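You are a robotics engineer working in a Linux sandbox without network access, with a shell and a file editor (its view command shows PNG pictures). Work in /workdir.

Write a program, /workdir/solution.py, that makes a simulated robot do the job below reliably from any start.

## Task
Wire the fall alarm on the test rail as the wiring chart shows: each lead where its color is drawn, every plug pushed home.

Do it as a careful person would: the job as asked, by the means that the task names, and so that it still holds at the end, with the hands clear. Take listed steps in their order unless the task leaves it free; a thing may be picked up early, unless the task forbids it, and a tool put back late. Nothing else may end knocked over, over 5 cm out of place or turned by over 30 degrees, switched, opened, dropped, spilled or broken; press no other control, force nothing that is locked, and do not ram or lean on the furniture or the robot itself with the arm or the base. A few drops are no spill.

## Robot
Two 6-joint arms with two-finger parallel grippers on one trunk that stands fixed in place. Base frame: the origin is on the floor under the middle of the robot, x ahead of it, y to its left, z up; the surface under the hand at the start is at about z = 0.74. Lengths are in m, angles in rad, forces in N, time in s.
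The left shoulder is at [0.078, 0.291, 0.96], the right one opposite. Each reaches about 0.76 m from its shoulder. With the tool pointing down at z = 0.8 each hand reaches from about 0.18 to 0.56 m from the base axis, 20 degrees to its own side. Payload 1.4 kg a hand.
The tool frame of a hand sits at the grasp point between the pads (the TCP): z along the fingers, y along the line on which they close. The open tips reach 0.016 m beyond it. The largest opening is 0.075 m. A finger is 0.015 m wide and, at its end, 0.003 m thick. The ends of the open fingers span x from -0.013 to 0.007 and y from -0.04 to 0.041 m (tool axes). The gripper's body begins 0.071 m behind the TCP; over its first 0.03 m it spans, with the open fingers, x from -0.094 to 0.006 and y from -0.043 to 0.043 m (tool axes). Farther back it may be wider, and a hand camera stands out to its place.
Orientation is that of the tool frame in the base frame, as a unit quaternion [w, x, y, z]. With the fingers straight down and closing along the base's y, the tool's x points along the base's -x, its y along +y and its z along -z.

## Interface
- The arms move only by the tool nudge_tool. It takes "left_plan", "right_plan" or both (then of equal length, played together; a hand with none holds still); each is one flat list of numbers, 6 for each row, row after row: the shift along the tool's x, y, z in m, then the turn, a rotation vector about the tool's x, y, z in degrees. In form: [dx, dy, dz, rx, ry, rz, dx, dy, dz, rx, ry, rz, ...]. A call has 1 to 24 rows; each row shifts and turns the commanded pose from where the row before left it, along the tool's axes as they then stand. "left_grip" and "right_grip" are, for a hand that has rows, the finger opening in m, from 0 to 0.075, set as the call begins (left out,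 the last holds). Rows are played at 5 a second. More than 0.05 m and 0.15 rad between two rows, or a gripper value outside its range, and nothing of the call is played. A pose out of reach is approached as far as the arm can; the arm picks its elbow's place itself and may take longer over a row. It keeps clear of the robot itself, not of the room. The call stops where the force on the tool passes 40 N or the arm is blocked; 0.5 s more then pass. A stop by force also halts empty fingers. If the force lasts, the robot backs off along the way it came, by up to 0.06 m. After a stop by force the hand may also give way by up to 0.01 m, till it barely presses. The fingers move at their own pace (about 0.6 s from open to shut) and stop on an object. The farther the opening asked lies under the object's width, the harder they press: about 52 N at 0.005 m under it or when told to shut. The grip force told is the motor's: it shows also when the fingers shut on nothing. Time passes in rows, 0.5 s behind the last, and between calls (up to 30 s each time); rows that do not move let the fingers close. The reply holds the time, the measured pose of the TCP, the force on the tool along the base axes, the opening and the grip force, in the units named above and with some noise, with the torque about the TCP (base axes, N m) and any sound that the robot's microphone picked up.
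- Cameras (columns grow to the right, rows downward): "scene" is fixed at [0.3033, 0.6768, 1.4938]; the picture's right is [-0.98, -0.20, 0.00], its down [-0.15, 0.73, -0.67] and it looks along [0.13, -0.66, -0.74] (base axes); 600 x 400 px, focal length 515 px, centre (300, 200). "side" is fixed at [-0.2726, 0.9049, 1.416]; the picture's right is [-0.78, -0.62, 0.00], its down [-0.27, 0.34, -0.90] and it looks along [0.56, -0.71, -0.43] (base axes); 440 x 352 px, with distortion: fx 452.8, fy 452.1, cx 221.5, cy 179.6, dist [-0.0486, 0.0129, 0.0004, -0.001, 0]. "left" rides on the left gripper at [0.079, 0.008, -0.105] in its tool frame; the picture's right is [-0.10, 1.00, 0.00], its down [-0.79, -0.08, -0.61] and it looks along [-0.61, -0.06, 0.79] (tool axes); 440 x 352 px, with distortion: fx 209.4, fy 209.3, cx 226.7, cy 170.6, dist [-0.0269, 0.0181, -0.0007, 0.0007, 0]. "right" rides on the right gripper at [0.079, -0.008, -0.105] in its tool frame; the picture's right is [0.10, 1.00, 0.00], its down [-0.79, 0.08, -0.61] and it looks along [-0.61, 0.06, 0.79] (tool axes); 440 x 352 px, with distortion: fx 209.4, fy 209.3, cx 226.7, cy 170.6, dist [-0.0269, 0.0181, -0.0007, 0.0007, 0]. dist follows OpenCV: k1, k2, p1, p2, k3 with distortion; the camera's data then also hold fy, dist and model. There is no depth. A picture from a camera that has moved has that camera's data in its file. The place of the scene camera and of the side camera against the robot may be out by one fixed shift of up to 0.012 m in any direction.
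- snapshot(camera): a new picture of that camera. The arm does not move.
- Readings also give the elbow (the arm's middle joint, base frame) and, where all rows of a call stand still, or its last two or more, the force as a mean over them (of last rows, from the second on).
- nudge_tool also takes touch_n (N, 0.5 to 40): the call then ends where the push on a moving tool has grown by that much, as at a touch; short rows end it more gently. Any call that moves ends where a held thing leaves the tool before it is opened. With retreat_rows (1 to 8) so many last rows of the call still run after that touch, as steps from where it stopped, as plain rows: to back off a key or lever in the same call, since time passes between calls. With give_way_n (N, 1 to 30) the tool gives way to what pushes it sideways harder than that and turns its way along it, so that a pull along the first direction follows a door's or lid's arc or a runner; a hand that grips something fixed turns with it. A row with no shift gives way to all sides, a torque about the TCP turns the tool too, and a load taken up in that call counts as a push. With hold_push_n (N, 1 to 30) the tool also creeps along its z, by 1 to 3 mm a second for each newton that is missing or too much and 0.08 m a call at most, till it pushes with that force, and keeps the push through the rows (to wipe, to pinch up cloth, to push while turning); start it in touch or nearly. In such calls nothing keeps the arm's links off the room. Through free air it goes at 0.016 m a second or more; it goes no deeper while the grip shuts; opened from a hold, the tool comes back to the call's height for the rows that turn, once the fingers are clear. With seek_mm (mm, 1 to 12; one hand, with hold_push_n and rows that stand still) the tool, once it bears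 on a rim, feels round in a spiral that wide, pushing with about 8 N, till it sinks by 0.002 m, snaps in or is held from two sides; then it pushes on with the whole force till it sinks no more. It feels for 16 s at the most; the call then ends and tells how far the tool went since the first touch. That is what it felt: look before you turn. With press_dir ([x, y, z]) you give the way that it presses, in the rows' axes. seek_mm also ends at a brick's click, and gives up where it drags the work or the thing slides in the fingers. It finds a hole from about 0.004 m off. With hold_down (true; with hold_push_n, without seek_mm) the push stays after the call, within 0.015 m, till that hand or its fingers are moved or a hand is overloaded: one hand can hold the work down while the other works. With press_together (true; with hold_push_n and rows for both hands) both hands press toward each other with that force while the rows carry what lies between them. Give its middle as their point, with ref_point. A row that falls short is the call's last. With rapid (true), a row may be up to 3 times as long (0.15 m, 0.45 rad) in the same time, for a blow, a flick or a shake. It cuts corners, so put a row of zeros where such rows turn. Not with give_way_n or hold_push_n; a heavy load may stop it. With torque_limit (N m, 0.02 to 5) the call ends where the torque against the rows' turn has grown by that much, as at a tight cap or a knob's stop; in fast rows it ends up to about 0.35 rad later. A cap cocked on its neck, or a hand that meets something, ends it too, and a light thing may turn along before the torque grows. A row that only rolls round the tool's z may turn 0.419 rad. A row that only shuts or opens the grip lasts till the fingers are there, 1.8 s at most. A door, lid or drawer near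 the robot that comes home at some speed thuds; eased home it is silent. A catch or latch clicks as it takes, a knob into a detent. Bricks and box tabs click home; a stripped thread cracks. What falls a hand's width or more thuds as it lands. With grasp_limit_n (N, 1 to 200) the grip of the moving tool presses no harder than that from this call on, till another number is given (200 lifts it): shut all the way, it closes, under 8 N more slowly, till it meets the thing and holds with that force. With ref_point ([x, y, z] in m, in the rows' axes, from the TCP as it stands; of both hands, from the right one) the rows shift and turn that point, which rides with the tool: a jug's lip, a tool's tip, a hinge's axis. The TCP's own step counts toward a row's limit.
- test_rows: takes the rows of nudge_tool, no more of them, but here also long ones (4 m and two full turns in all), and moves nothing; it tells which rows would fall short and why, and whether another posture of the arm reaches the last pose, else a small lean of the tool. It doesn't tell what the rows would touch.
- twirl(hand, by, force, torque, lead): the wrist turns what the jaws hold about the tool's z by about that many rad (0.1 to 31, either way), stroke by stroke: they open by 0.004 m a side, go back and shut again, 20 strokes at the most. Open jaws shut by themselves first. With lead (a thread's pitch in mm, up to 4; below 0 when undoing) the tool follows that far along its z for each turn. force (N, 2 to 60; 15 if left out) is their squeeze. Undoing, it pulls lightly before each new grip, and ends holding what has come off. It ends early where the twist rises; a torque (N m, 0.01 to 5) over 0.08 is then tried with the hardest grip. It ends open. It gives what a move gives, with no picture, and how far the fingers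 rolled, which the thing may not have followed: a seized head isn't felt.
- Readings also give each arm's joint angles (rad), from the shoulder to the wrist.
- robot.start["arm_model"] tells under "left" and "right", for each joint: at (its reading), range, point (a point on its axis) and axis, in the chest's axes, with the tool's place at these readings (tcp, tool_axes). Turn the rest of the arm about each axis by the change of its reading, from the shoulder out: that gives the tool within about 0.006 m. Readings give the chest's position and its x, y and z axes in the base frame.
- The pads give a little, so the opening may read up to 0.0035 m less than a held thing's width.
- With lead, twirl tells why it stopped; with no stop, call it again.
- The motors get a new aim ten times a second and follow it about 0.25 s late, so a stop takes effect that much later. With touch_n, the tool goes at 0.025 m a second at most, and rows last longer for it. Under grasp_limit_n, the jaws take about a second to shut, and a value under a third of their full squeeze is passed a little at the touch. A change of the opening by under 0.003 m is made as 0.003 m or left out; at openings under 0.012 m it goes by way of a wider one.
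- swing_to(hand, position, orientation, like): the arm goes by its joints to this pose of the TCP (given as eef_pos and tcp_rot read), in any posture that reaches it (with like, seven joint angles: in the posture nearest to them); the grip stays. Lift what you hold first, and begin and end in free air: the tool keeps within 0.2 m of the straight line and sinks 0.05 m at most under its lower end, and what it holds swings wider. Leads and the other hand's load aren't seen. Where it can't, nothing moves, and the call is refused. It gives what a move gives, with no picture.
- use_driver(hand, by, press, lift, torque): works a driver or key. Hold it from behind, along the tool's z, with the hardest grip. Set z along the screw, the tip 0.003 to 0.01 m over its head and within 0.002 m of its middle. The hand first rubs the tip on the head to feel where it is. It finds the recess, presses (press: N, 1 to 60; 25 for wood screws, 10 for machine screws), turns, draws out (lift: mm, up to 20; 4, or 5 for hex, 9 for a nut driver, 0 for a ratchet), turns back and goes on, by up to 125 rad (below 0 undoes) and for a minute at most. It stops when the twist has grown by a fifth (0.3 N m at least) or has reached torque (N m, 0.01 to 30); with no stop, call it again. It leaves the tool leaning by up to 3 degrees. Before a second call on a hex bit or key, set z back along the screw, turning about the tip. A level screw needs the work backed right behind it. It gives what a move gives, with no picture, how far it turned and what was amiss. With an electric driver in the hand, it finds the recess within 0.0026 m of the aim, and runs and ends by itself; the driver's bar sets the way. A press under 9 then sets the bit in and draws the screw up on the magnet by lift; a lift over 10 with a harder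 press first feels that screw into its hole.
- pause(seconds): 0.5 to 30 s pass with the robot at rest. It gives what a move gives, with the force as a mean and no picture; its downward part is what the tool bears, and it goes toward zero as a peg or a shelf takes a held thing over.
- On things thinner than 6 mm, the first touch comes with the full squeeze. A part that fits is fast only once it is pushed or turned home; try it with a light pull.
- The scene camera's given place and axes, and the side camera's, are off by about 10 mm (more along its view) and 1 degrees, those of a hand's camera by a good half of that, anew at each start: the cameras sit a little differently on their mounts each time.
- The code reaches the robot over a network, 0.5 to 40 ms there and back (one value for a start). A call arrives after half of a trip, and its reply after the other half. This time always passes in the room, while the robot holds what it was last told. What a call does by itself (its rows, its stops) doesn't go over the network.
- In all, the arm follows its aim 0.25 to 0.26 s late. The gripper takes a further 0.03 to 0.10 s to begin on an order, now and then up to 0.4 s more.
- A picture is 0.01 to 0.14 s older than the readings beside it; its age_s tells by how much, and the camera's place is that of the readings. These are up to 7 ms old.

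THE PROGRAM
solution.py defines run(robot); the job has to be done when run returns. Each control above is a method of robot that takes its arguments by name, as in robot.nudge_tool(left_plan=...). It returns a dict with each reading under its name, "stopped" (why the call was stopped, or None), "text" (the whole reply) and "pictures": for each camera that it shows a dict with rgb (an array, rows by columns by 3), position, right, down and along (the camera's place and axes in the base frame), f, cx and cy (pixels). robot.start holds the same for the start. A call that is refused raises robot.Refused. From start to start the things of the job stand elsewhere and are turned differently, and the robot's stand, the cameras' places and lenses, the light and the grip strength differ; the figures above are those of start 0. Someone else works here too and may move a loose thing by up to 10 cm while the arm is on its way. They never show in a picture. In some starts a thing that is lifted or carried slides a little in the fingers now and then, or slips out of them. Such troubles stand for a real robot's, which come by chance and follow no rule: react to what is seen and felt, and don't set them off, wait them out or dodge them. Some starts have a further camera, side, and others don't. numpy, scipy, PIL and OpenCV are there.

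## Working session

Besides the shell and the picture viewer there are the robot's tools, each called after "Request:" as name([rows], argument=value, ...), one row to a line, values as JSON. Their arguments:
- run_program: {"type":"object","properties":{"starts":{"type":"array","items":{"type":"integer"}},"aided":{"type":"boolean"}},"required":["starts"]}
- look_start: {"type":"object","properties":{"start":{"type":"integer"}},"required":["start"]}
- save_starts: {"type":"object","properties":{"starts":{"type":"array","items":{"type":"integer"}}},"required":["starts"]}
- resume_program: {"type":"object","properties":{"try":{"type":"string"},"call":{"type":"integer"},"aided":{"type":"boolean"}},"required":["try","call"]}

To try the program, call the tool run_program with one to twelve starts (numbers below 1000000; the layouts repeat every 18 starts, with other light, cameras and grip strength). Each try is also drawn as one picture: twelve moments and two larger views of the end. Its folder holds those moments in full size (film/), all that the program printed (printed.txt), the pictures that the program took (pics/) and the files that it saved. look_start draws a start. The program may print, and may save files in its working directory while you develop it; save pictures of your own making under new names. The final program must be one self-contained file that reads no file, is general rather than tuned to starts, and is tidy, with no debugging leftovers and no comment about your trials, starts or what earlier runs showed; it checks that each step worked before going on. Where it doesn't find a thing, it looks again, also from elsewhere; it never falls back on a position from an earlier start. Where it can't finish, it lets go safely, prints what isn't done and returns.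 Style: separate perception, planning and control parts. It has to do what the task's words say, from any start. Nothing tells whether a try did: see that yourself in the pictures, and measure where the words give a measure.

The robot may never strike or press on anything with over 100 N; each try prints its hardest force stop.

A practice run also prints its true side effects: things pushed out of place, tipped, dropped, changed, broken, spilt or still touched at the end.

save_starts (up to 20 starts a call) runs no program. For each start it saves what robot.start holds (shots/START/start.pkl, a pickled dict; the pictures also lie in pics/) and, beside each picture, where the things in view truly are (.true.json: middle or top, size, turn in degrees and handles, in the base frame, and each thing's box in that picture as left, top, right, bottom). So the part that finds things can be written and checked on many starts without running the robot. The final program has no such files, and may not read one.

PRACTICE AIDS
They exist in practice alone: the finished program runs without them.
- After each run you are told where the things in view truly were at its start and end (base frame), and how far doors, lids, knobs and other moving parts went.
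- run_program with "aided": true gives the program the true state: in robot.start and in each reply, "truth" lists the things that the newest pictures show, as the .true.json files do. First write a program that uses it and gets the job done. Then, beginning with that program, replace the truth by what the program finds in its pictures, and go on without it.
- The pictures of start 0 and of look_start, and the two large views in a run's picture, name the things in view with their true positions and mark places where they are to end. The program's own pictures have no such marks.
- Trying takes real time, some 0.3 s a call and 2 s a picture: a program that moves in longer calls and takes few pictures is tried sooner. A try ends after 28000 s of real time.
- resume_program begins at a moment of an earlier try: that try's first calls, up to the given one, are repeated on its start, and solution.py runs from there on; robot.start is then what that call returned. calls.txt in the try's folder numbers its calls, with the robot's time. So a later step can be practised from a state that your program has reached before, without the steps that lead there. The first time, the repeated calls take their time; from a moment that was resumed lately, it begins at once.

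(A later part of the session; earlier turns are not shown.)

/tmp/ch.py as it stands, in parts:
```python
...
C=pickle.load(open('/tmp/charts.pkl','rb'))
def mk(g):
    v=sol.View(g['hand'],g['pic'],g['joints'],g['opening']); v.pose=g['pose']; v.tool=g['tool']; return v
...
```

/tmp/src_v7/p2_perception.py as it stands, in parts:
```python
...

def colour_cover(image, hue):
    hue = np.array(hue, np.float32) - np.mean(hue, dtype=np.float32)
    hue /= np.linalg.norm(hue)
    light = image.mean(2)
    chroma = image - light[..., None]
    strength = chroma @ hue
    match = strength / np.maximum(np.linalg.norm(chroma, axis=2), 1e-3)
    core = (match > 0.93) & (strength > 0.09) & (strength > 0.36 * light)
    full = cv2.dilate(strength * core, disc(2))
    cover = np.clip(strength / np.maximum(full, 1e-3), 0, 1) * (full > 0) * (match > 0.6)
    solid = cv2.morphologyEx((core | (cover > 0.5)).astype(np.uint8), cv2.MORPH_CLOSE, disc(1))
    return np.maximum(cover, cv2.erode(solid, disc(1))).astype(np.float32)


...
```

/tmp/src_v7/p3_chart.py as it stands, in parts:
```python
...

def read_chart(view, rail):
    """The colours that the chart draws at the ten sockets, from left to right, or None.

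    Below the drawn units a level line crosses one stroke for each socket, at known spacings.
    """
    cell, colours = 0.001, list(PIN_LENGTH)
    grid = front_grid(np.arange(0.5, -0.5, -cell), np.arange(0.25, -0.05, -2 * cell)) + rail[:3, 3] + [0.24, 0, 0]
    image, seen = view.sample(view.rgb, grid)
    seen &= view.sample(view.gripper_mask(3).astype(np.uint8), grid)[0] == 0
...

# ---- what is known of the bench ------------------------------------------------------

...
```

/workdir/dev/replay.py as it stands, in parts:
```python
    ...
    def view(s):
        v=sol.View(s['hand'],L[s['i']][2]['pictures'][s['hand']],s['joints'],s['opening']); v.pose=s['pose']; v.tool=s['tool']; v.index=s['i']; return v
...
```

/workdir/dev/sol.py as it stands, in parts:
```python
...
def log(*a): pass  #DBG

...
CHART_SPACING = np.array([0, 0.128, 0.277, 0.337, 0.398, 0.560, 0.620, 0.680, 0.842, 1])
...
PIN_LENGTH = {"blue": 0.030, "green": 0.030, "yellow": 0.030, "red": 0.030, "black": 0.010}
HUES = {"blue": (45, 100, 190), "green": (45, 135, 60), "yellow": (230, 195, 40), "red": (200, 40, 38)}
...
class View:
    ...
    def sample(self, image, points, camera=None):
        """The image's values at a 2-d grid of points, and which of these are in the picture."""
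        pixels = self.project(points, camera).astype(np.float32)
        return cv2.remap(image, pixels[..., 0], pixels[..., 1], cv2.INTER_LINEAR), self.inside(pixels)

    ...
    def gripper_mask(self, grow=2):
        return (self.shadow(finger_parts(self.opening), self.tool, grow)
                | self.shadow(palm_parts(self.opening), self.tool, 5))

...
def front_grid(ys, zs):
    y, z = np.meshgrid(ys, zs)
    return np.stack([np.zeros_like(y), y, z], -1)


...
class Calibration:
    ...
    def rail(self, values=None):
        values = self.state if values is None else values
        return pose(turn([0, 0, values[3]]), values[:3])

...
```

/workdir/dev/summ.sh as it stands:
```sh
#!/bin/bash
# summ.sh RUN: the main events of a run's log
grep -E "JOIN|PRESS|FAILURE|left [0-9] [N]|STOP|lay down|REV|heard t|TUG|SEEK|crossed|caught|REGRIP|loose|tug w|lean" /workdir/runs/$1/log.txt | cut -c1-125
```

View /workdir/v/m.png

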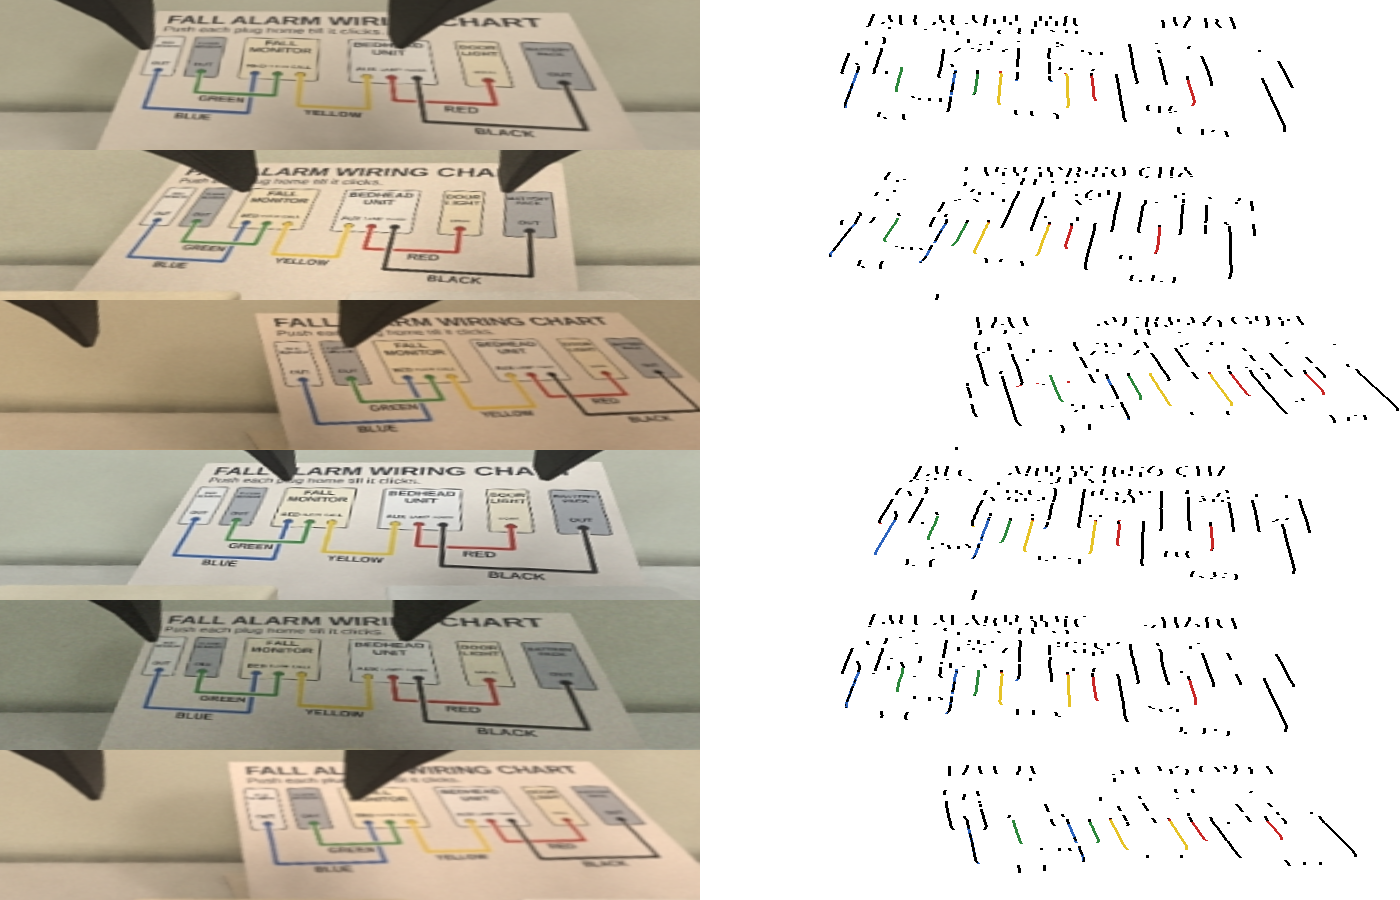

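```bash
cd /workdir && cat > /tmp/ch2.py <<'E'
exec(open('/tmp/ch.py').read().split("if __name__")[0])
TRUE=('blue','green','blue','green','yellow','yellow','red','black','red','black')
def read(view,rail,grey,stat=None):
    cell, colours = 0.001, list(sol.PIN_LENGTH)
    grid = sol.front_grid(np.arange(0.5, -0.5, -cell), np.arange(0.25, -0.05, -2 * cell)) + rail[:3, 3] + [0.24, 0, 0]
    image, seen = view.sample(view.rgb, grid)
    seen &= view.sample(view.gripper_mask(3).astype(np.uint8), grid)[0] == 0
    image = cv2.GaussianBlur(image, (0, 0), sigmaX=1.0, sigmaY=1.5)
    paper = cv2.morphologyEx(image, cv2.MORPH_CLOSE, np.ones((1, 17), np.uint8))
    ink = cv2.blur(1 - image / np.maximum(paper, 1), (5, 1))
    strength = np.linalg.norm(ink, axis=2)
    hues=np.array([np.mean(sol.HUES.get(c,(0,0,0)))-np.array(sol.HUES.get(c,(0,0,0)),float) for c in colours]); 
    hues=np.array([h/np.linalg.norm(h) if h.any() else np.full(3,grey/3**.5) for h in hues])
    label=(ink@hues.T).argmax(2)
    stroke = seen & (strength > 0.15) & (strength >= cv2.dilate(strength, np.ones((1, 15), np.uint8)))
    label = cv2.dilate(np.where(stroke, label + 1, 0).astype(np.uint8), np.ones((1, 9), np.uint8))
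    weights = np.r_[0, 11 ** np.arange(len(colours))].astype(np.int32)
    tally, votes = weights[label], Counter(); S=sol.CHART_SPACING; pos=[]
    for span, swivel in itertools.product(range(280, 460, 3), np.arange(-4, 5)):
        columns = np.round(S * (1 + 0.03 * swivel * (1 - S)) * span).astype(int)
        rows = np.round(8 - 3.5 * swivel * (S - 0.5)).astype(int)
        total = sum(tally[row:row - 17, column:column - span - 1] for row, column in zip(rows, columns))
        for top, first in np.argwhere(total == 2 * weights.sum()):
            o=tuple(colours[index - 1] for index in label[top + rows, first + columns]); votes[o] += 1
            if o==TRUE: pos.append((top+rows,first+columns,span,swivel))
    if stat is not None and pos:
        for r,c,_,_ in pos[::max(1,len(pos)//10)]:
            for k in range(10):
                w=slice(max(c[k]-4,0),c[k]+5); j=strength[r[k],w].argmax(); i=ink[r[k],w][j]
                stat.setdefault(TRUE[k],[]).append(np.r_[i@hues[:4].T/(i.sum()/3**.5),np.linalg.norm(i)])
    return votes[TRUE],sum(votes.values())-votes[TRUE],(np.mean([p[2] for p in pos]).round(),np.mean([p[3] for p in pos]).round(1)) if pos else None
if __name__=='__main__':
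    print(list(sol.PIN_LENGTH))
    stat={}
    for run,gs in C.items():
        print(run,[ [read(mk(g),g['rail'],grey,stat if grey==.12 else None)[:2] for grey in (.09,.12,.15)]+[read(mk(g),g['rail'],.12)[2]] for g in gs if len(gs)>1] or [read(mk(gs[0]),gs[0]['rail'],.12,stat)])
    np.set_printoptions(precision=2,suppress=True)
    for c,a in stat.items(): print(c); print(np.percentile(a,[1,10,50,90,99],axis=0).T)
E
time python3 /tmp/ch2.py 2>&1 | sed 's/np.float64//g'
```

```text
['blue', 'green', 'yellow', 'red', 'black']
017_start22 [(1611, 0, ((366.0), (-0.2)))]
017_start23 [(416, 0, ((386.0), (-3.7)))]
017_start24 [(1773, 0, ((365.0), (1.0)))]
017_start25 [(954, 0, ((433.0), (-3.4)))]
017_start26 [(1582, 0, ((427.0), (-1.9)))]
017_start27 [(1330, 0, ((388.0), (-2.7)))]
019_start28 [[(61, 0), (61, 0), (48, 0), ((409.0), (-4.0))], [(38, 0), (38, 0), (34, 0), ((391.0), (-4.0))]]
019_start29 [(1537, 0, ((360.0), (2.8)))]
019_start30 [(1945, 0, ((407.0), (0.5)))]
019_start31 [(1797, 0, ((400.0), (1.9)))]
019_start32 [(122, 0, ((384.0), (3.9)))]
019_start33 [[(23, 0), (22, 0), (19, 0), ((413.0), (-4.0))], [(9, 0), (9, 0), (6, 0), ((395.0), (-4.0))], [(21, 0), (17, 0), (9, 0), ((432.0), (-4.0))], [(72, 0), (61, 0), (49, 0), ((364.0), (-3.9))]]
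019_start34 [(1804, 0, ((359.0), (1.5)))]
019_start35 [(299, 0, ((414.0), (-3.8)))]
022_start51 [[(16, 0), (15, 0), (13, 0), ((414.0), (-4.0))], [(18, 0), (18, 0), (15, 0), ((391.0), (-4.0))], [(27, 0), (27, 0), (25, 0), ((431.0), (-4.0))], [(64, 0), (54, 0), (47, 0), ((363.0), (-3.9))]]
022_start52 [(1685, 0, ((358.0), (1.6)))]
023_start63 [(1286, 0, ((387.0), (-2.7)))]
023_start69 [[(28, 0), (27, 0), (20, 0), ((413.0), (-4.0))], [(17, 1), (17, 1), (13, 1), ((392.0), (-4.0))], [(39, 0), (39, 0), (19, 0), ((430.0), (-4.0))], [(58, 0), (44, 0), (35, 0), ((364.0), (-4.0))]]
023_start70 [(1670, 0, ((359.0), (1.6)))]
024_start56 [(1799, 0, ((413.0), (-1.3)))]
024_start57 [(1898, 0, ((397.0), (0.2)))]
024_start58 [(1674, 0, ((366.0), (-0.2)))]
024_start61 [(903, 0, ((435.0), (-3.4)))]
024_start64 [[(43, 0), (43, 0), (40, 0), ((411.0), (-4.0))], [(20, 0), (18, 1), (16, 1), ((392.0), (-4.0))], [(44, 0), (44, 0), (43, 0), ((428.0), (-4.0))], [(162, 0), (148, 0), (135, 0), ((362.0), (-3.8))]]
024_start65 [[(1422, 0), (1491, 0), (1294, 0), ((361.0), (2.7))], [(1332, 0), (1347, 0), (1259, 0), ((372.0), (2.9))], [(1674, 0), (1633, 0), (1380, 0), ((352.0), (2.7))], [(1577, 0), (1576, 0), (1576, 0), ((391.0), (2.8))], [(1409, 0), (1419, 0), (1363, 0), ((380.0), (2.8))]]
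024_start66 [(1936, 0, ((407.0), (0.6)))]
024_start67 [(1848, 0, ((400.0), (1.9)))]
024_start68 [[(144, 0), (144, 0), (122, 0), ((385.0), (3.9))], [(51, 0), (51, 0), (51, 0), ((405.0), (4.0))], [(174, 0), (174, 0), (156, 0), ((370.0), (3.9))]]
024_start71 [(328, 0, ((413.0), (-3.7)))]
024_start87 [[(40, 0), (38, 0), (29, 0), ((413.0), (-4.0))], [(29, 1), (29, 1), (21, 1), ((392.0), (-4.0))], [(33, 0), (33, 0), (25, 0), ((430.0), (-4.0))], [(44, 0), (37, 0), (29, 0), ((363.0), (-4.0))], [(13, 2), (11, 2), (8, 2), ((381.0), (-4.0))], [(62, 0), (56, 0), (46, 0), ((351.0), (-3.9))]]
024_start88 [(1847, 0, ((360.0), (1.4)))]
blue
[[ 0.15  0.2   0.25  0.32  0.39]
 [-0.03 -0.02 -0.    0.01  0.04]
 [-0.38 -0.32 -0.25 -0.2  -0.16]
 [-0.31 -0.25 -0.2  -0.15 -0.11]
 [ 0.18  0.35  0.51  0.69  0.78]]
green
[[-0.1  -0.05 -0.01  0.01  0.03]
 [ 0.12  0.15  0.18  0.27  0.4 ]
 [ 0.01  0.02  0.05  0.1   0.18]
 [-0.18 -0.14 -0.1  -0.07 -0.05]
 [ 0.19  0.33  0.51  0.67  0.8 ]]
yellow
[[-1.27 -1.15 -0.9  -0.58 -0.4 ]
 [ 0.07  0.12  0.22  0.35  0.47]
 [ 0.41  0.59  0.92  1.2   1.34]
 [ 0.27  0.38  0.57  0.69  0.72]
 [ 0.18  0.23  0.32  0.45  0.51]]
red
[[-0.34 -0.29 -0.25 -0.21 -0.18]
 [-0.24 -0.21 -0.18 -0.15 -0.12]
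 [ 0.14  0.17  0.21  0.25  0.28]
 [ 0.22  0.26  0.31  0.35  0.4 ]
 [ 0.24  0.39  0.58  0.78  0.86]]
black
[[-0.06 -0.04 -0.01  0.01  0.04]
 [-0.01 -0.    0.    0.01  0.04]
 [-0.03 -0.01  0.01  0.04  0.06]
 [-0.05 -0.01  0.01  0.03  0.05]
 [ 0.29  0.48  0.73  0.92  1.08]]
real	0m39.439s
user	0m36.119s
sys	0m2.057s
```

```bash
cd /workdir && python3 - <<'E'
p='src/p3_chart.py'
s=open(p).read()
old=s[s.index('def read_chart'):s.index('# ---- what is known of the bench')]
new='''def chart_strokes(view, rail):
    """The chart's steep strokes, seen as from the front: for each cell 0, or which colour it has, counted from 1."""
    cell = 0.001
    grid = front_grid(np.arange(0.5, -0.5, -cell), np.arange(0.27, -0.09, -2 * cell)) + rail[:3, 3] + [0.24, 0, 0]
    image, seen = view.sample(view.rgb, grid)
    seen &= view.sample(view.gripper_mask(3).astype(np.uint8), grid)[0] == 0
    image = cv2.GaussianBlur(image, (0, 0), sigmaX=1.0, sigmaY=1.5)
    paper = cv2.morphologyEx(image, cv2.MORPH_CLOSE, np.ones((1, 17), np.uint8))
    ink = cv2.blur(1 - image / np.maximum(paper, 1), (5, 1))
    strength = np.linalg.norm(ink, axis=2)
    likeness = [-ink @ chroma_of(HUES[colour]) if colour in HUES else 0.09 * strength for colour in PIN_LENGTH]
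    stroke = seen & (strength > 0.15) & (strength >= cv2.dilate(strength, np.ones((1, 15), np.uint8)))
    return cv2.dilate((stroke * (np.argmax(likeness, axis=0) + 1)).astype(np.uint8), np.ones((1, 9), np.uint8))


def read_chart(view, rail):
    """The colours that the chart draws at the ten sockets, from left to right, or None.

    Below the drawn units a level line crosses one stroke for each socket, at known spacings.
    """
    strokes, colours = chart_strokes(view, rail), list(PIN_LENGTH)
    weights = np.r_[0, 11 ** np.arange(len(colours))].astype(np.int32)
    tally, votes = weights[strokes], Counter()
    for span, swivel in itertools.product(range(260, 520, 3), range(-9, 10)):
        columns = np.round(CHART_SPACING * (1 + 0.03 * swivel * (1 - CHART_SPACING)) * span).astype(int)
        rows = np.round(16 - 3.5 * swivel * (CHART_SPACING - 0.5)).astype(int)
        total = sum(tally[row:row - 33, column:column - span - 1] for row, column in zip(rows, columns))
        for top, first in np.argwhere(total == 2 * weights.sum()):
            votes[tuple(colours[index - 1] for index in strokes[top + rows, first + columns])] += 1
    if not votes:
        return None
    order, count = votes.most_common(1)[0]
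    log("   votes", count, sum(votes.values()))  #DBG
    return order if count >= 20 and count > 0.8 * sum(votes.values()) else None


'''
s=s.replace(old,new); open(p,'w').write(s)
p='src/p2_perception.py'
s=open(p).read()
s=s.replace('''def colour_cover(image, hue):
    hue = np.array(hue, np.float32) - np.mean(hue, dtype=np.float32)
    hue /= np.linalg.norm(hue)
    light = image.mean(2)
    chroma = image - light[..., None]
    strength = chroma @ hue
''','''def chroma_of(hue):
    """The way from grey toward a colour, as a unit vector."""
    chroma = np.array(hue, np.float32) - np.mean(hue, dtype=np.float32)
    return chroma / np.linalg.norm(chroma)


def colour_cover(image, hue):
    light = image.mean(2)
    chroma = image - light[..., None]
    strength = chroma @ chroma_of(hue)
''')
open(p,'w').write(s)
E
dev/build.sh dev; cat > /tmp/ch3.py <<'E'
exec(open('/tmp/ch.py').read().split("if __name__")[0])
TRUE=('blue','green','blue','green','yellow','yellow','red','black','red','black')
import time
last=[]
sol.log=lambda *a:last.append(a[1:])
for run,gs in C.items():
    last.clear(); t=time.time(); ok=[sol.read_chart(mk(g),g['rail'])==TRUE for g in gs]
    print(run,all(ok),last,'%.1f'%((time.time()-t)/len(gs)))
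E
python3 /tmp/ch3.py
```

```text
017_start22 True [(1837, 1837)] 0.7
017_start23 True [(1488, 1488)] 0.7
017_start24 True [(1906, 1906)] 0.7
017_start25 True [(1477, 1477)] 0.8
017_start26 True [(1655, 1655)] 0.7
017_start27 True [(1566, 1566)] 0.7
019_start28 True [(1467, 1467), (1227, 1227)] 0.7
019_start29 True [(1984, 1984)] 0.8
019_start30 True [(1949, 1949)] 0.7
019_start31 True [(1957, 1957)] 0.8
019_start32 True [(1675, 1675)] 0.7
019_start33 True [(1292, 1292), (1075, 1075), (1495, 1495), (1352, 1352)] 0.7
019_start34 True [(1929, 1929)] 0.7
019_start35 True [(1546, 1546)] 0.8
022_start51 True [(1467, 1467), (1269, 1269), (1637, 1637), (1536, 1536)] 0.8
022_start52 True [(1815, 1815)] 0.7
023_start63 True [(1529, 1529)] 0.7
023_start69 True [(1454, 1454), (1021, 1023), (1531, 1531), (1604, 1604)] 0.7
023_start70 True [(1813, 1813)] 0.8
024_start56 True [(1806, 1806)] 0.8
024_start57 True [(1962, 1962)] 0.7
024_start58 True [(1823, 1823)] 0.7
024_start61 True [(1475, 1475)] 0.7
024_start64 True [(1428, 1428), (1189, 1189), (1572, 1572), (1771, 1771)] 0.8
024_start65 True [(1778, 1778), (1758, 1758), (2062, 2062), (1850, 1850), (1757, 1757)] 0.8
024_start66 True [(1953, 1953)] 0.7
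024_start67 True [(1950, 1950)] 0.8
024_start68 True [(1818, 1818), (1609, 1609), (2115, 2115)] 0.9
024_start71 True [(1571, 1571)] 0.8
024_start87 True [(1443, 1443), (1173, 1174), (1661, 1661), (1563, 1563), (1243, 1245), (1892, 1892)] 0.9
024_start88 True [(1906, 1906)] 0.7
```

```bash
cd /workdir && sed -i 's/count >= 20 and count > 0.8/count >= 100 and count > 0.8/' src/p3_chart.py && cat /tmp/full.py; python3 /tmp/full.py 3 024_start68:369,371,373,376,389,392,394,408,410
```

```text
import sys,pickle,cv2,numpy as np
ims=[]
for spec in sys.argv[2:]:
    run,calls=spec.split(':'); L=pickle.load(open(f'/workdir/runs/{run}/log.pkl','rb'))
    for c in map(int,calls.split(',')):
        while not L[c][2].get('pictures'): c-=1
        im=np.ascontiguousarray(list(L[c][2]['pictures'].values())[0]['rgb'][::-1,::-1]).astype(np.uint8)
        cv2.putText(im,f'{run[-2:]} {c}',(4,345),0,0.5,(255,0,255),1); ims.append(im)
n=int(sys.argv[1]); ims+=[np.zeros_like(ims[0])]*(-len(ims)%n)
cv2.imwrite('/workdir/v/m.png',np.vstack([np.hstack(ims[i:i+n]) for i in range(0,len(ims),n)])[...,::-1])
```

View /workdir/v/m.png

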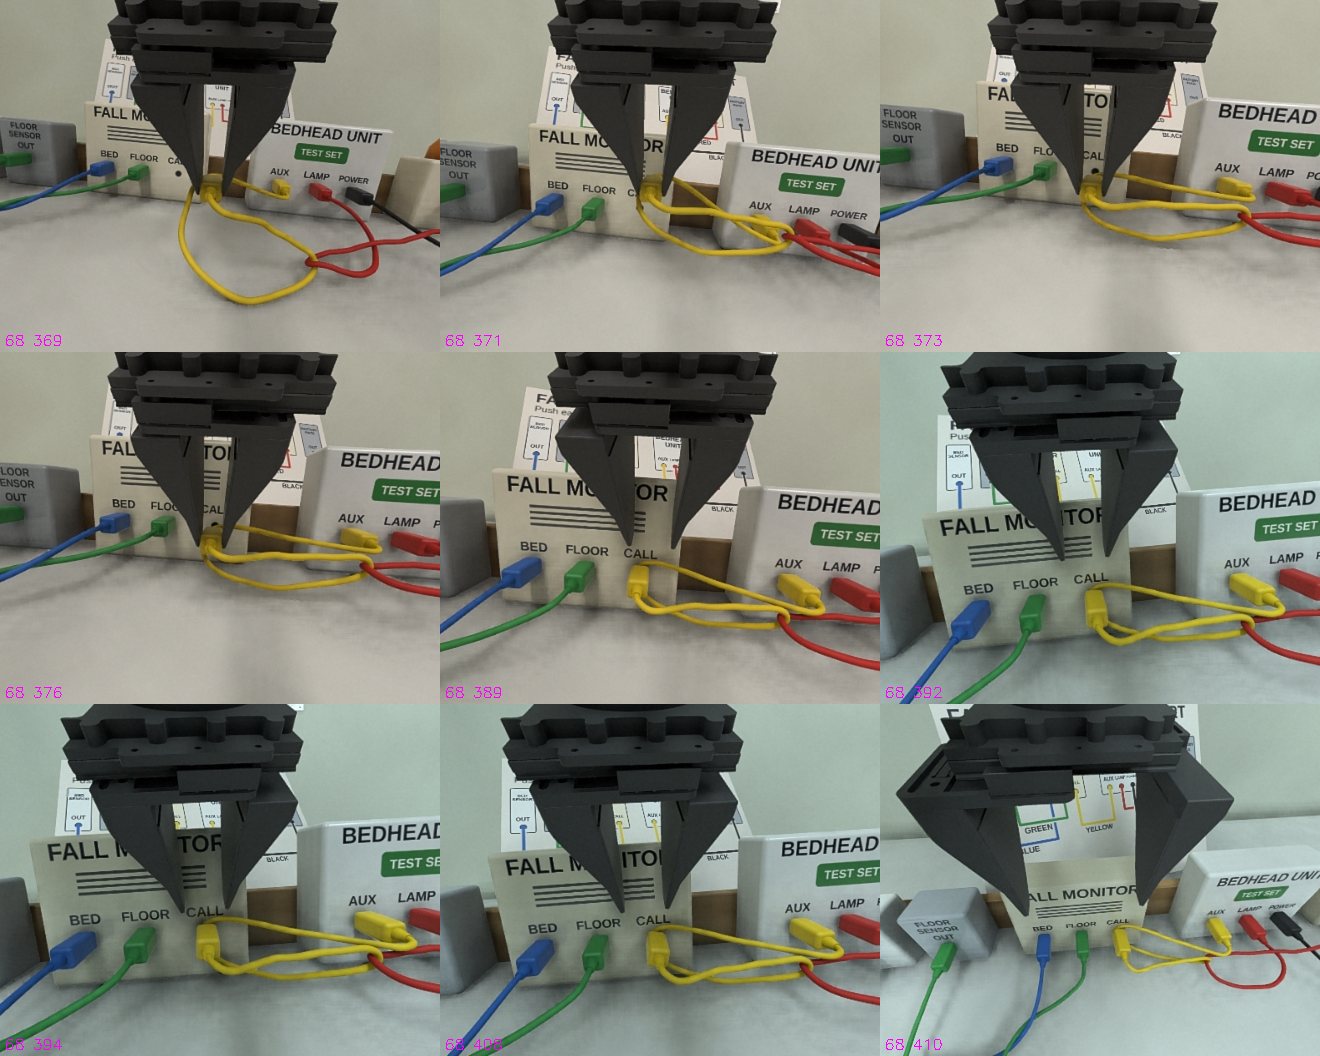

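```bash
cd /workdir && cat > /tmp/snaps.py <<'E'
import re,glob,os,sys
from collections import Counter
H=Counter(); G=Counter(); F=Counter()
for d in sorted(sum((glob.glob(f'/workdir/runs/{p}_start*') for p in sys.argv[1:]),[])):
    if not os.path.exists(d+'/log.txt'): continue
    L=open(d+'/log.txt').read().split('\n'); pushes=[]; pend=None; snapat=None
    for l in L:
        if re.search(r'at -18|PRESS',l): pushes=[]; snapat=None
        if 'heard snap' in l and snapat is None: snapat=len(pushes)+1
        m=re.search(r'push (\d+) (\d+) \[\s*(\S+)',l)
        if m: pushes.append(float(m[3]))
        m=re.search(r'left (\d) (snapped|NOT)',l)
        if m: pend=(int(m[1]),m[2],snapat,list(pushes),l.split()[0])
        m=re.search(r'  socket (\d) (\S+)',l)
        if m:
            g=None if m[2]=='None' else round(float(m[2])*1e3,1) if m[2]!='inf' else 99
            if pend:
                blk=pend[0] in (7,9); H[blk,pend[2]]+=1
                if pend[2] and pend[2]<=3: G[blk,g]+=1
                if not pend[2] or pend[2]>3 or g is None or g>0.6: print(os.path.basename(d),pend,g)
                pend=None
            else:
                F[int(m[1]) in (7,9),g]+=1
                if g is None or g>0.6: print('   inspect',os.path.basename(d),l.split()[0],m[1],g)
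print('stroke of snap',sorted(H.items(),key=str)); print('gap',sorted(G.items(),key=lambda e:(e[0][0],e[0][1] or 0))); print('inspect',sorted(F.items(),key=lambda e:(e[0][0],e[0][1] or 0)))
E
python3 /tmp/snaps.py 022 023 024
```

```text
022_start51 (2, 'NOT', 1, [9.2, 10.0, 6.4, 11.9, 12.0, 15.9, 26.8, 28.8, 18.5, 31.0, 32.7, 12.0, 28.0, 30.9, 31.4, 15.5, 28.0, 28.9, 16.6, 20.6, 30.1, 30.5, 15.9, 25.9, 27.1, 27.4, 27.5, 28.7, 29.1], '387') 4.0
022_start51 (2, 'NOT', None, [26.7, 27.0, 27.3, 27.3, 27.3, 27.9], '406') 4.0
022_start51 (0, 'snapped', 8, [26.7, 27.0, 27.3, 27.3, 27.3, 27.9, 16.3, 28.3, 28.7], '438') 2.0
022_start51 (8, 'NOT', 8, [26.7, 27.0, 27.3, 27.3, 27.3, 27.9, 16.3, 28.3, 28.7, 18.4, 27.6, 28.2, 28.1, 27.8, 28.4, 28.7], '485') 4.0
022_start51 (8, 'NOT', None, [27.0, 27.5, 27.5, 28.6], '501') 3.5
   inspect 022_start51 508 8 3.5
   inspect 022_start51 511 2 2.5
   inspect 022_start51 513 1 1.0
022_start51 (8, 'NOT', None, [26.7, 27.4, 27.3, 27.3, 27.5, 28.8], '528') 4.0
022_start51 (2, 'NOT', None, [27.5, 28.0, 28.3, 28.1, 28.3, 29.2], '546') 3.5
022_start51 (1, 'NOT', None, [31.6, 31.6, 31.7, 31.9, 31.8, 32.7], '564') 0.0
   inspect 022_start51 569 2 2.0
   inspect 022_start51 576 8 2.0
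022_start51 (2, 'NOT', None, [27.9, 28.1, 28.4, 28.9], '590') 2.5
022_start51 (8, 'NOT', None, [27.4, 28.0, 28.3, 27.9, 27.9, 28.9], '608') 3.5
   inspect 022_start51 615 8 1.5
   inspect 022_start51 618 2 1.0
022_start52 (9, 'snapped', 2, [17.2, 29.0, 29.6, 18.5, 30.8, 31.8, 0.3, 16.2, 30.6, 31.0, 18.6, 29.6, 30.2, 4.4, 8.9, 9.4], '245') 1.0
   inspect 022_start52 669 7 2.5
022_start52 (7, 'NOT', None, [4.5, 6.4, 6.6, 6.9], '690') 2.0
   inspect 022_start52 695 7 1.0
022_start52 (7, 'NOT', None, [8.7, 8.8, 8.9, 8.7, 8.8, 10.1], '717') -0.5
   inspect 023_start63 714 7 99
023_start69 (2, 'snapped', 2, [16.2, 28.6, 29.3], '625') 1.5
   inspect 023_start69 1079 7 2.5
023_start69 (7, 'snapped', None, [5.2, 7.9, 8.2], '1101') -1.0
023_start70 (9, 'snapped', 2, [4.7, 8.7, 9.3], '572') 1.5
024_start57 (0, 'snapped', 2, [17.6, 29.7, 30.1], '355') 1.0
024_start64 (0, 'snapped', 2, [16.9, 28.0, 28.7], '286') 1.5
   inspect 024_start64 504 7 1.0
024_start64 (7, 'snapped', None, [8.9, 9.4, 9.6], '523') -2.0
024_start65 (5, 'snapped', 2, [18.1, 33.3, 35.2], '473') 1.0
024_start66 (2, 'snapped', 2, [16.1, 28.5, 29.3], '352') 1.0
024_start68 (4, 'NOT', None, [14.2, 23.9, 24.6, 24.9, 24.9, 25.0, 29.0], '386') 2.5
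024_start68 (4, 'snapped', 6, [27.4, 27.5, 27.3, 27.5, 27.4, 29.8, 29.9], '405') 2.5
stroke of snap [((False, 1), 6), ((False, 2), 105), ((False, 3), 14), ((False, 6), 1), ((False, 8), 2), ((False, None), 8), ((True, 1), 10), ((True, 2), 23), ((True, None), 4)]
gap [((False, -3.0), 1), ((False, -2.5), 3), ((False, -2.0), 4), ((False, -1.5), 7), ((False, -1.0), 38), ((False, -0.5), 42), ((False, 0.0), 18), ((False, 0.5), 6), ((False, 1.0), 3), ((False, 1.5), 2), ((False, 4.0), 1), ((True, -3.0), 2), ((True, -2.5), 1), ((True, -2.0), 2), ((True, -1.5), 3), ((True, -1.0), 4), ((True, -0.5), 5), ((True, 0.0), 10), ((True, 0.5), 4), ((True, 1.0), 1), ((True, 1.5), 1)]
inspect [((False, -2.5), 3), ((False, -2.0), 15), ((False, -1.5), 22), ((False, -1.0), 64), ((False, -0.5), 47), ((False, 0.0), 24), ((False, 0.5), 2), ((False, 1.0), 2), ((False, 1.5), 1), ((False, 2.0), 2), ((False, 2.5), 1), ((False, 3.5), 1), ((True, -1.5), 2), ((True, -1.0), 9), ((True, -0.5), 18), ((True, 0.0), 7), ((True, 0.5), 5), ((True, 1.0), 2), ((True, 2.5), 2), ((True, 99), 1)]
```

```bash
cd /workdir && dev/summ.sh 024_start56 | grep -v "lean\|loose" | cut -c1-110; grep -E "socket [79] " runs/024_start56/log.txt; tail -12 runs/024_start56/log.txt | cut -c1-100
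```

```text
24 JOIN red 6 [-94.8 -56.9 -32. ] -102 t=43
58 JOIN red 8 [-40.5 -79.8 -32. ] -31 t=119
87 JOIN yellow 5 [-227.2 -100.2  -31.9] 96 t=176
115 JOIN yellow 4 [-177.7  -95.5  -31.9] 96 t=230
117 FAILURE the plug is no longer where it was
117 JOIN yellow 4 [-138.7  -41.7  -31.9] 119 t=234
148 JOIN blue 0 [-173.1   99.7  -31.9] -102 t=294
151 JOIN black 9 [ -93.2 -225.9  -31.9] 96 t=303
168   REGRIP
168   lay down at [ -50.  -360.8  -31.9] 0
179   REGRIP
179   lay down at [ -50.  -410.7  -31.9] 0
191 FAILURE the fingers have missed the plug
191 JOIN black 9 [-141.9 -232.6  -31.9] 94 t=377
193 FAILURE the plug is no longer where it was
193 JOIN black 9 [-134.3 -276.5  -31.9] 68 t=381
223 JOIN black 7 [ -22.2 -359.3  -31.9] 37 t=436
235   REGRIP
235   lay down at [ -90.  -357.9  -31.9] 45
247 FAILURE the fingers have missed the plug
247 JOIN black 7 [ -89.8 -357.8  -31.9] 45 t=473
262   REGRIP
262   lay down at [-115.  -296.4  -31.9] 90
274 FAILURE the fingers have missed the plug
274 JOIN green 1 [-14.4 210.8 -31.9] -114 t=520
288   REGRIP
288   lay down at [-90.  111.  -31.9] -90
299   REGRIP
299   lay down at [-115.    85.9  -31.9] -90
310   REGRIP
310   lay down at [-115.    60.9  -31.9] -90
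384   lay down at [-70.  317.9 -31.8] 0
391 FAILURE the plug does not stay right in the fingers
391 JOIN green 1 [-61.5 318.1 -31.8] 1 t=734
420 JOIN green 3 [-84.7  90.  -31.8] -59 t=787
449 JOIN blue 2 [-170.6   99.8  -31.8] -103 t=843
451 JOIN blue 2 [-221.7  110.5  -31.8] -102 t=847
481 JOIN blue 0 [-173.1   99.6  -31.8] -102 t=903
550 JOIN black 7 [ -84.  -336.   -31.8] 106 t=1022
563   REGRIP
563   lay down at [-140.  -368.4  -31.8] 75
575 FAILURE the fingers have missed the plug
575 JOIN black 7 [-123.5 -311.7  -31.8] -49 t=1074
577 FAILURE the plug is no longer where it was
577 JOIN black 7 [ -95.4 -360.6  -31.8] 65 t=1079
579 TUG black (('right', 20, 0.0, 180, 0.0), array([ 402.2, -378.1]), array([ 362.2, -447.4]))
583    STOP right stopped in row 3 (right hand): the held thing left the tool; the comma [-1.1  0.6  5.1]
583    tug width 0.0009
585    STOP right stopped in row 3 (right hand): the held thing left the tool; the comma [-3.3  1.2  5.7]
585    tug width 0.0022
588 FAILURE the fingers have missed the lead
596 JOIN black 7 [ -94.8 -365.1  -31.8] 70 t=1112
598 FAILURE the plug is no longer where it was
600 JOIN black 7 [ -92.6 -360.1  -31.8] 77 t=1119
602 FAILURE the plug is no longer where it was
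604 JOIN black 7 [ -92.4 -360.   -31.8] 77 t=1126
606 TUG black (('right', 20, 0.0, 180, 0.0), array([ 396.2, -373.4]), array([ 356.2, -442.6]))
610    STOP right stopped in row 2 (right hand): the held thing left the tool; the comma [-1.2  0.4  5. ]
610    tug width 0.0026
617 FAILURE the plug had to be drawn out by its lead
617 JOIN black 7 [ -91.6 -355.8  -31.8] 87 t=1150
622 FAILURE the plug does not lie as it seemed to
643 JOIN black 7 [ -91.1 -356.3  -31.8] 86 t=1194
646 TUG black (('right', 20, 0.0, 180, 0.0), array([ 369.7, -394.6]), array([ 329.7, -463.8]))
650    STOP right stopped in row 2 (right hand): the held thing left the tool; the comma [-1.1  0.4  5.8]
650    tug width 0.0029
657 FAILURE the plug had to be drawn out by its lead
657 JOIN black 7 [ -90.8 -355.9  -31.8] 89 t=1220
669   REGRIP
669   lay down at [-115.  -411.7  -31.8] 60
681   REGRIP
681   lay down at [-115.  -461.7  -31.8] 60
709   REGRIP
709   lay down at [-115.  -157.6  -31.8] 0
720    REVERSED
720   lay down at [ -90.  -182.6  -31.8] -75
728 FAILURE the plug does not stay right in the fingers
731 JOIN black 7 [ -61.3 -177.1  -31.8] 150 t=1348
745   REGRIP
745   lay down at [ -90.  -177.5  -31.8] 75
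757 FAILURE the fingers have missed the plug
757 JOIN black 7 [ -87.6 -157.3  -31.8] 103 t=1392
223    socket 9 0.0
790    socket 7 0.0005
792    socket 7 0.0
794    socket 9 0.0005
797    look left 3 [-0.1 -0.4 -1.1  0.2 -0.1  0.1]
797    seated? gap -0.5 fill 0.84 range 0.32
797    socket 2 -0.0005
797    seated? gap -1.0 fill 0.87 range 0.31
797    socket 3 -0.001
797    seated? gap -1.0 fill 0.89 range 0.32
797    socket 4 -0.001
799    look left 6 [-0.3  0.6 -0.1  0.1 -0.1 -0.1]
799    seated? gap -1.0 fill 0.86 range 0.32
799    socket 0 -0.001
799    seated? gap -1.0 fill 0.85 range 0.33
799    socket 1 -0.001
```

View /workdir/runs/024_start56/film.png

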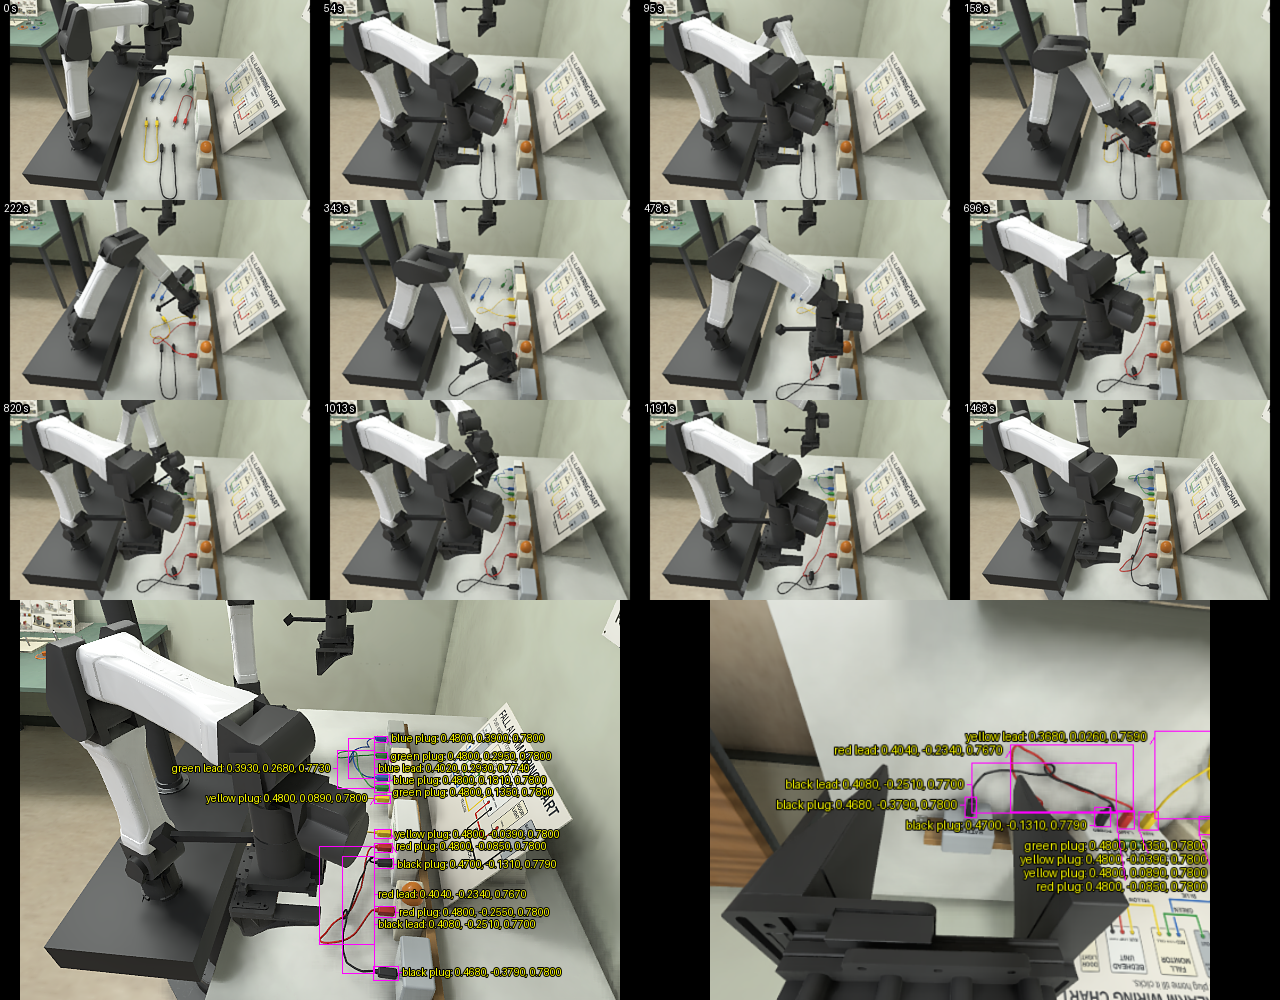

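```bash
cd /workdir && for r in 71 58 61 56 57 67 65 88 64 66 68; do echo $r $(grep -E "socket [79] " runs/024_start$r/log.txt | awk '{printf "%s:%s:%.1f ", $1,$3,$4*1000}'); done; awk '$1>=151 && $1<=191' runs/024_start56/log.txt | grep -v "look \|under" | cut -c1-130; python3 /tmp/full.py 4 024_start56:153,157,161,164,168,170,175,179,181,186,191,193
```

```text
71 52:9:-1.5 185:7:-0.5 403:7:-0.5 405:9:-0.5
58 116:9:-2.0 151:7:-1.0 629:7:-1.0 631:9:-1.5
61 583:9:-3.0 615:7:-1.5 699:7:-0.5 701:9:0.0
56 223:9:0.0 790:7:0.5 792:7:0.0 794:9:0.5
57 132:9:-1.5 160:7:-0.5 365:7:-0.5 367:9:-1.0
67 82:9:0.0 113:7:0.0 476:7:-1.0 478:9:-0.5
65 363:9:0.0 441:7:-0.5 508:7:-0.5 510:9:-0.5
88 248:9:-1.0 279:7:-1.0 614:7:-1.0 616:9:-1.0
64 120:9:0.0 160:7:-0.5 504:7:1.0 506:9:-0.5 526:7:-2.0 528:7:0.0 530:9:-0.5
66 64:9:0.0 199:7:0.0 393:7:-0.5 395:9:0.0
68 93:9:-0.5 123:7:0.5 415:7:-0.5 417:9:0.0
151   PUT OFF
151 JOIN black 9 [ -93.2 -225.9  -31.9] 96 t=303
154   go
154   over 9 [ -92.6 -228.5  -31.9] 94 misfit 0.09 ('right', 40, 0, 0, 0.0)
157    free [ -2.2   0.4  -3.2 -15.2 -16.3   1.6] misfit 0.20 flat 0.25
157    seen [-3.2  0.1 -2.2  0.   0.   2.7] misfit 0.25
157    lying [-1.   1.7 -1.3 -0.1 -1.2 -0.2] misfit 0.22
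159    lying [-1.9  1.5  0.1  0.2 -6.6 -0. ] misfit 0.21
159    correct [ 4.6  1.4  0.  -0.5 -3.   0.1]
160    correct [ 0.7 -3.6  1.1  0.4 -0.  -0.8]
163    lying [-0.1 -1.9  1.1  0.1 -0.8 14.4] misfit 0.65
163    hand off [ 1.  -0.3  0.7]
164    closed 0.0141 [-0.6  0.  16.7]
166    held [ 0.4 -0.2  0.5 -0.1 -0.2  0.1] misfit 0.50 width 0.0141
166    tail cover 1.00 of 125
168    held [-0.8  1.1  0.3  0.1 -0.1 -0.4] misfit 0.70 width 0.0141
168   REGRIP
168   lay down at [ -50.  -360.8  -31.9] 0
170    held [ 0.7 -1.1 -0.2  0.3 -0.1  0.3] misfit 0.46 width 0.0141
175    loose [15.  -2.  -0.5] 16
177    closed 0.0141 [-4.5  0.  15.4]
179    held [-0.2 -0.   0.1  0.3 -0.1 -0.1] misfit 0.65 width 0.0141
179    tail cover 0.94 of 110
179   REGRIP
179   lay down at [ -50.  -410.7  -31.9] 0
181    held [ 0.7 -0.1  0.2 -0.3  0.3  0. ] misfit 0.73 width 0.0141
186    loose [17.  -1.   0.5] -8
188    closed 0.0042 [-1.8  0.  16.6]
191 FAILURE the fingers have missed the plug
191 JOIN black 9 [-141.9 -232.6  -31.9] 94 t=377
```

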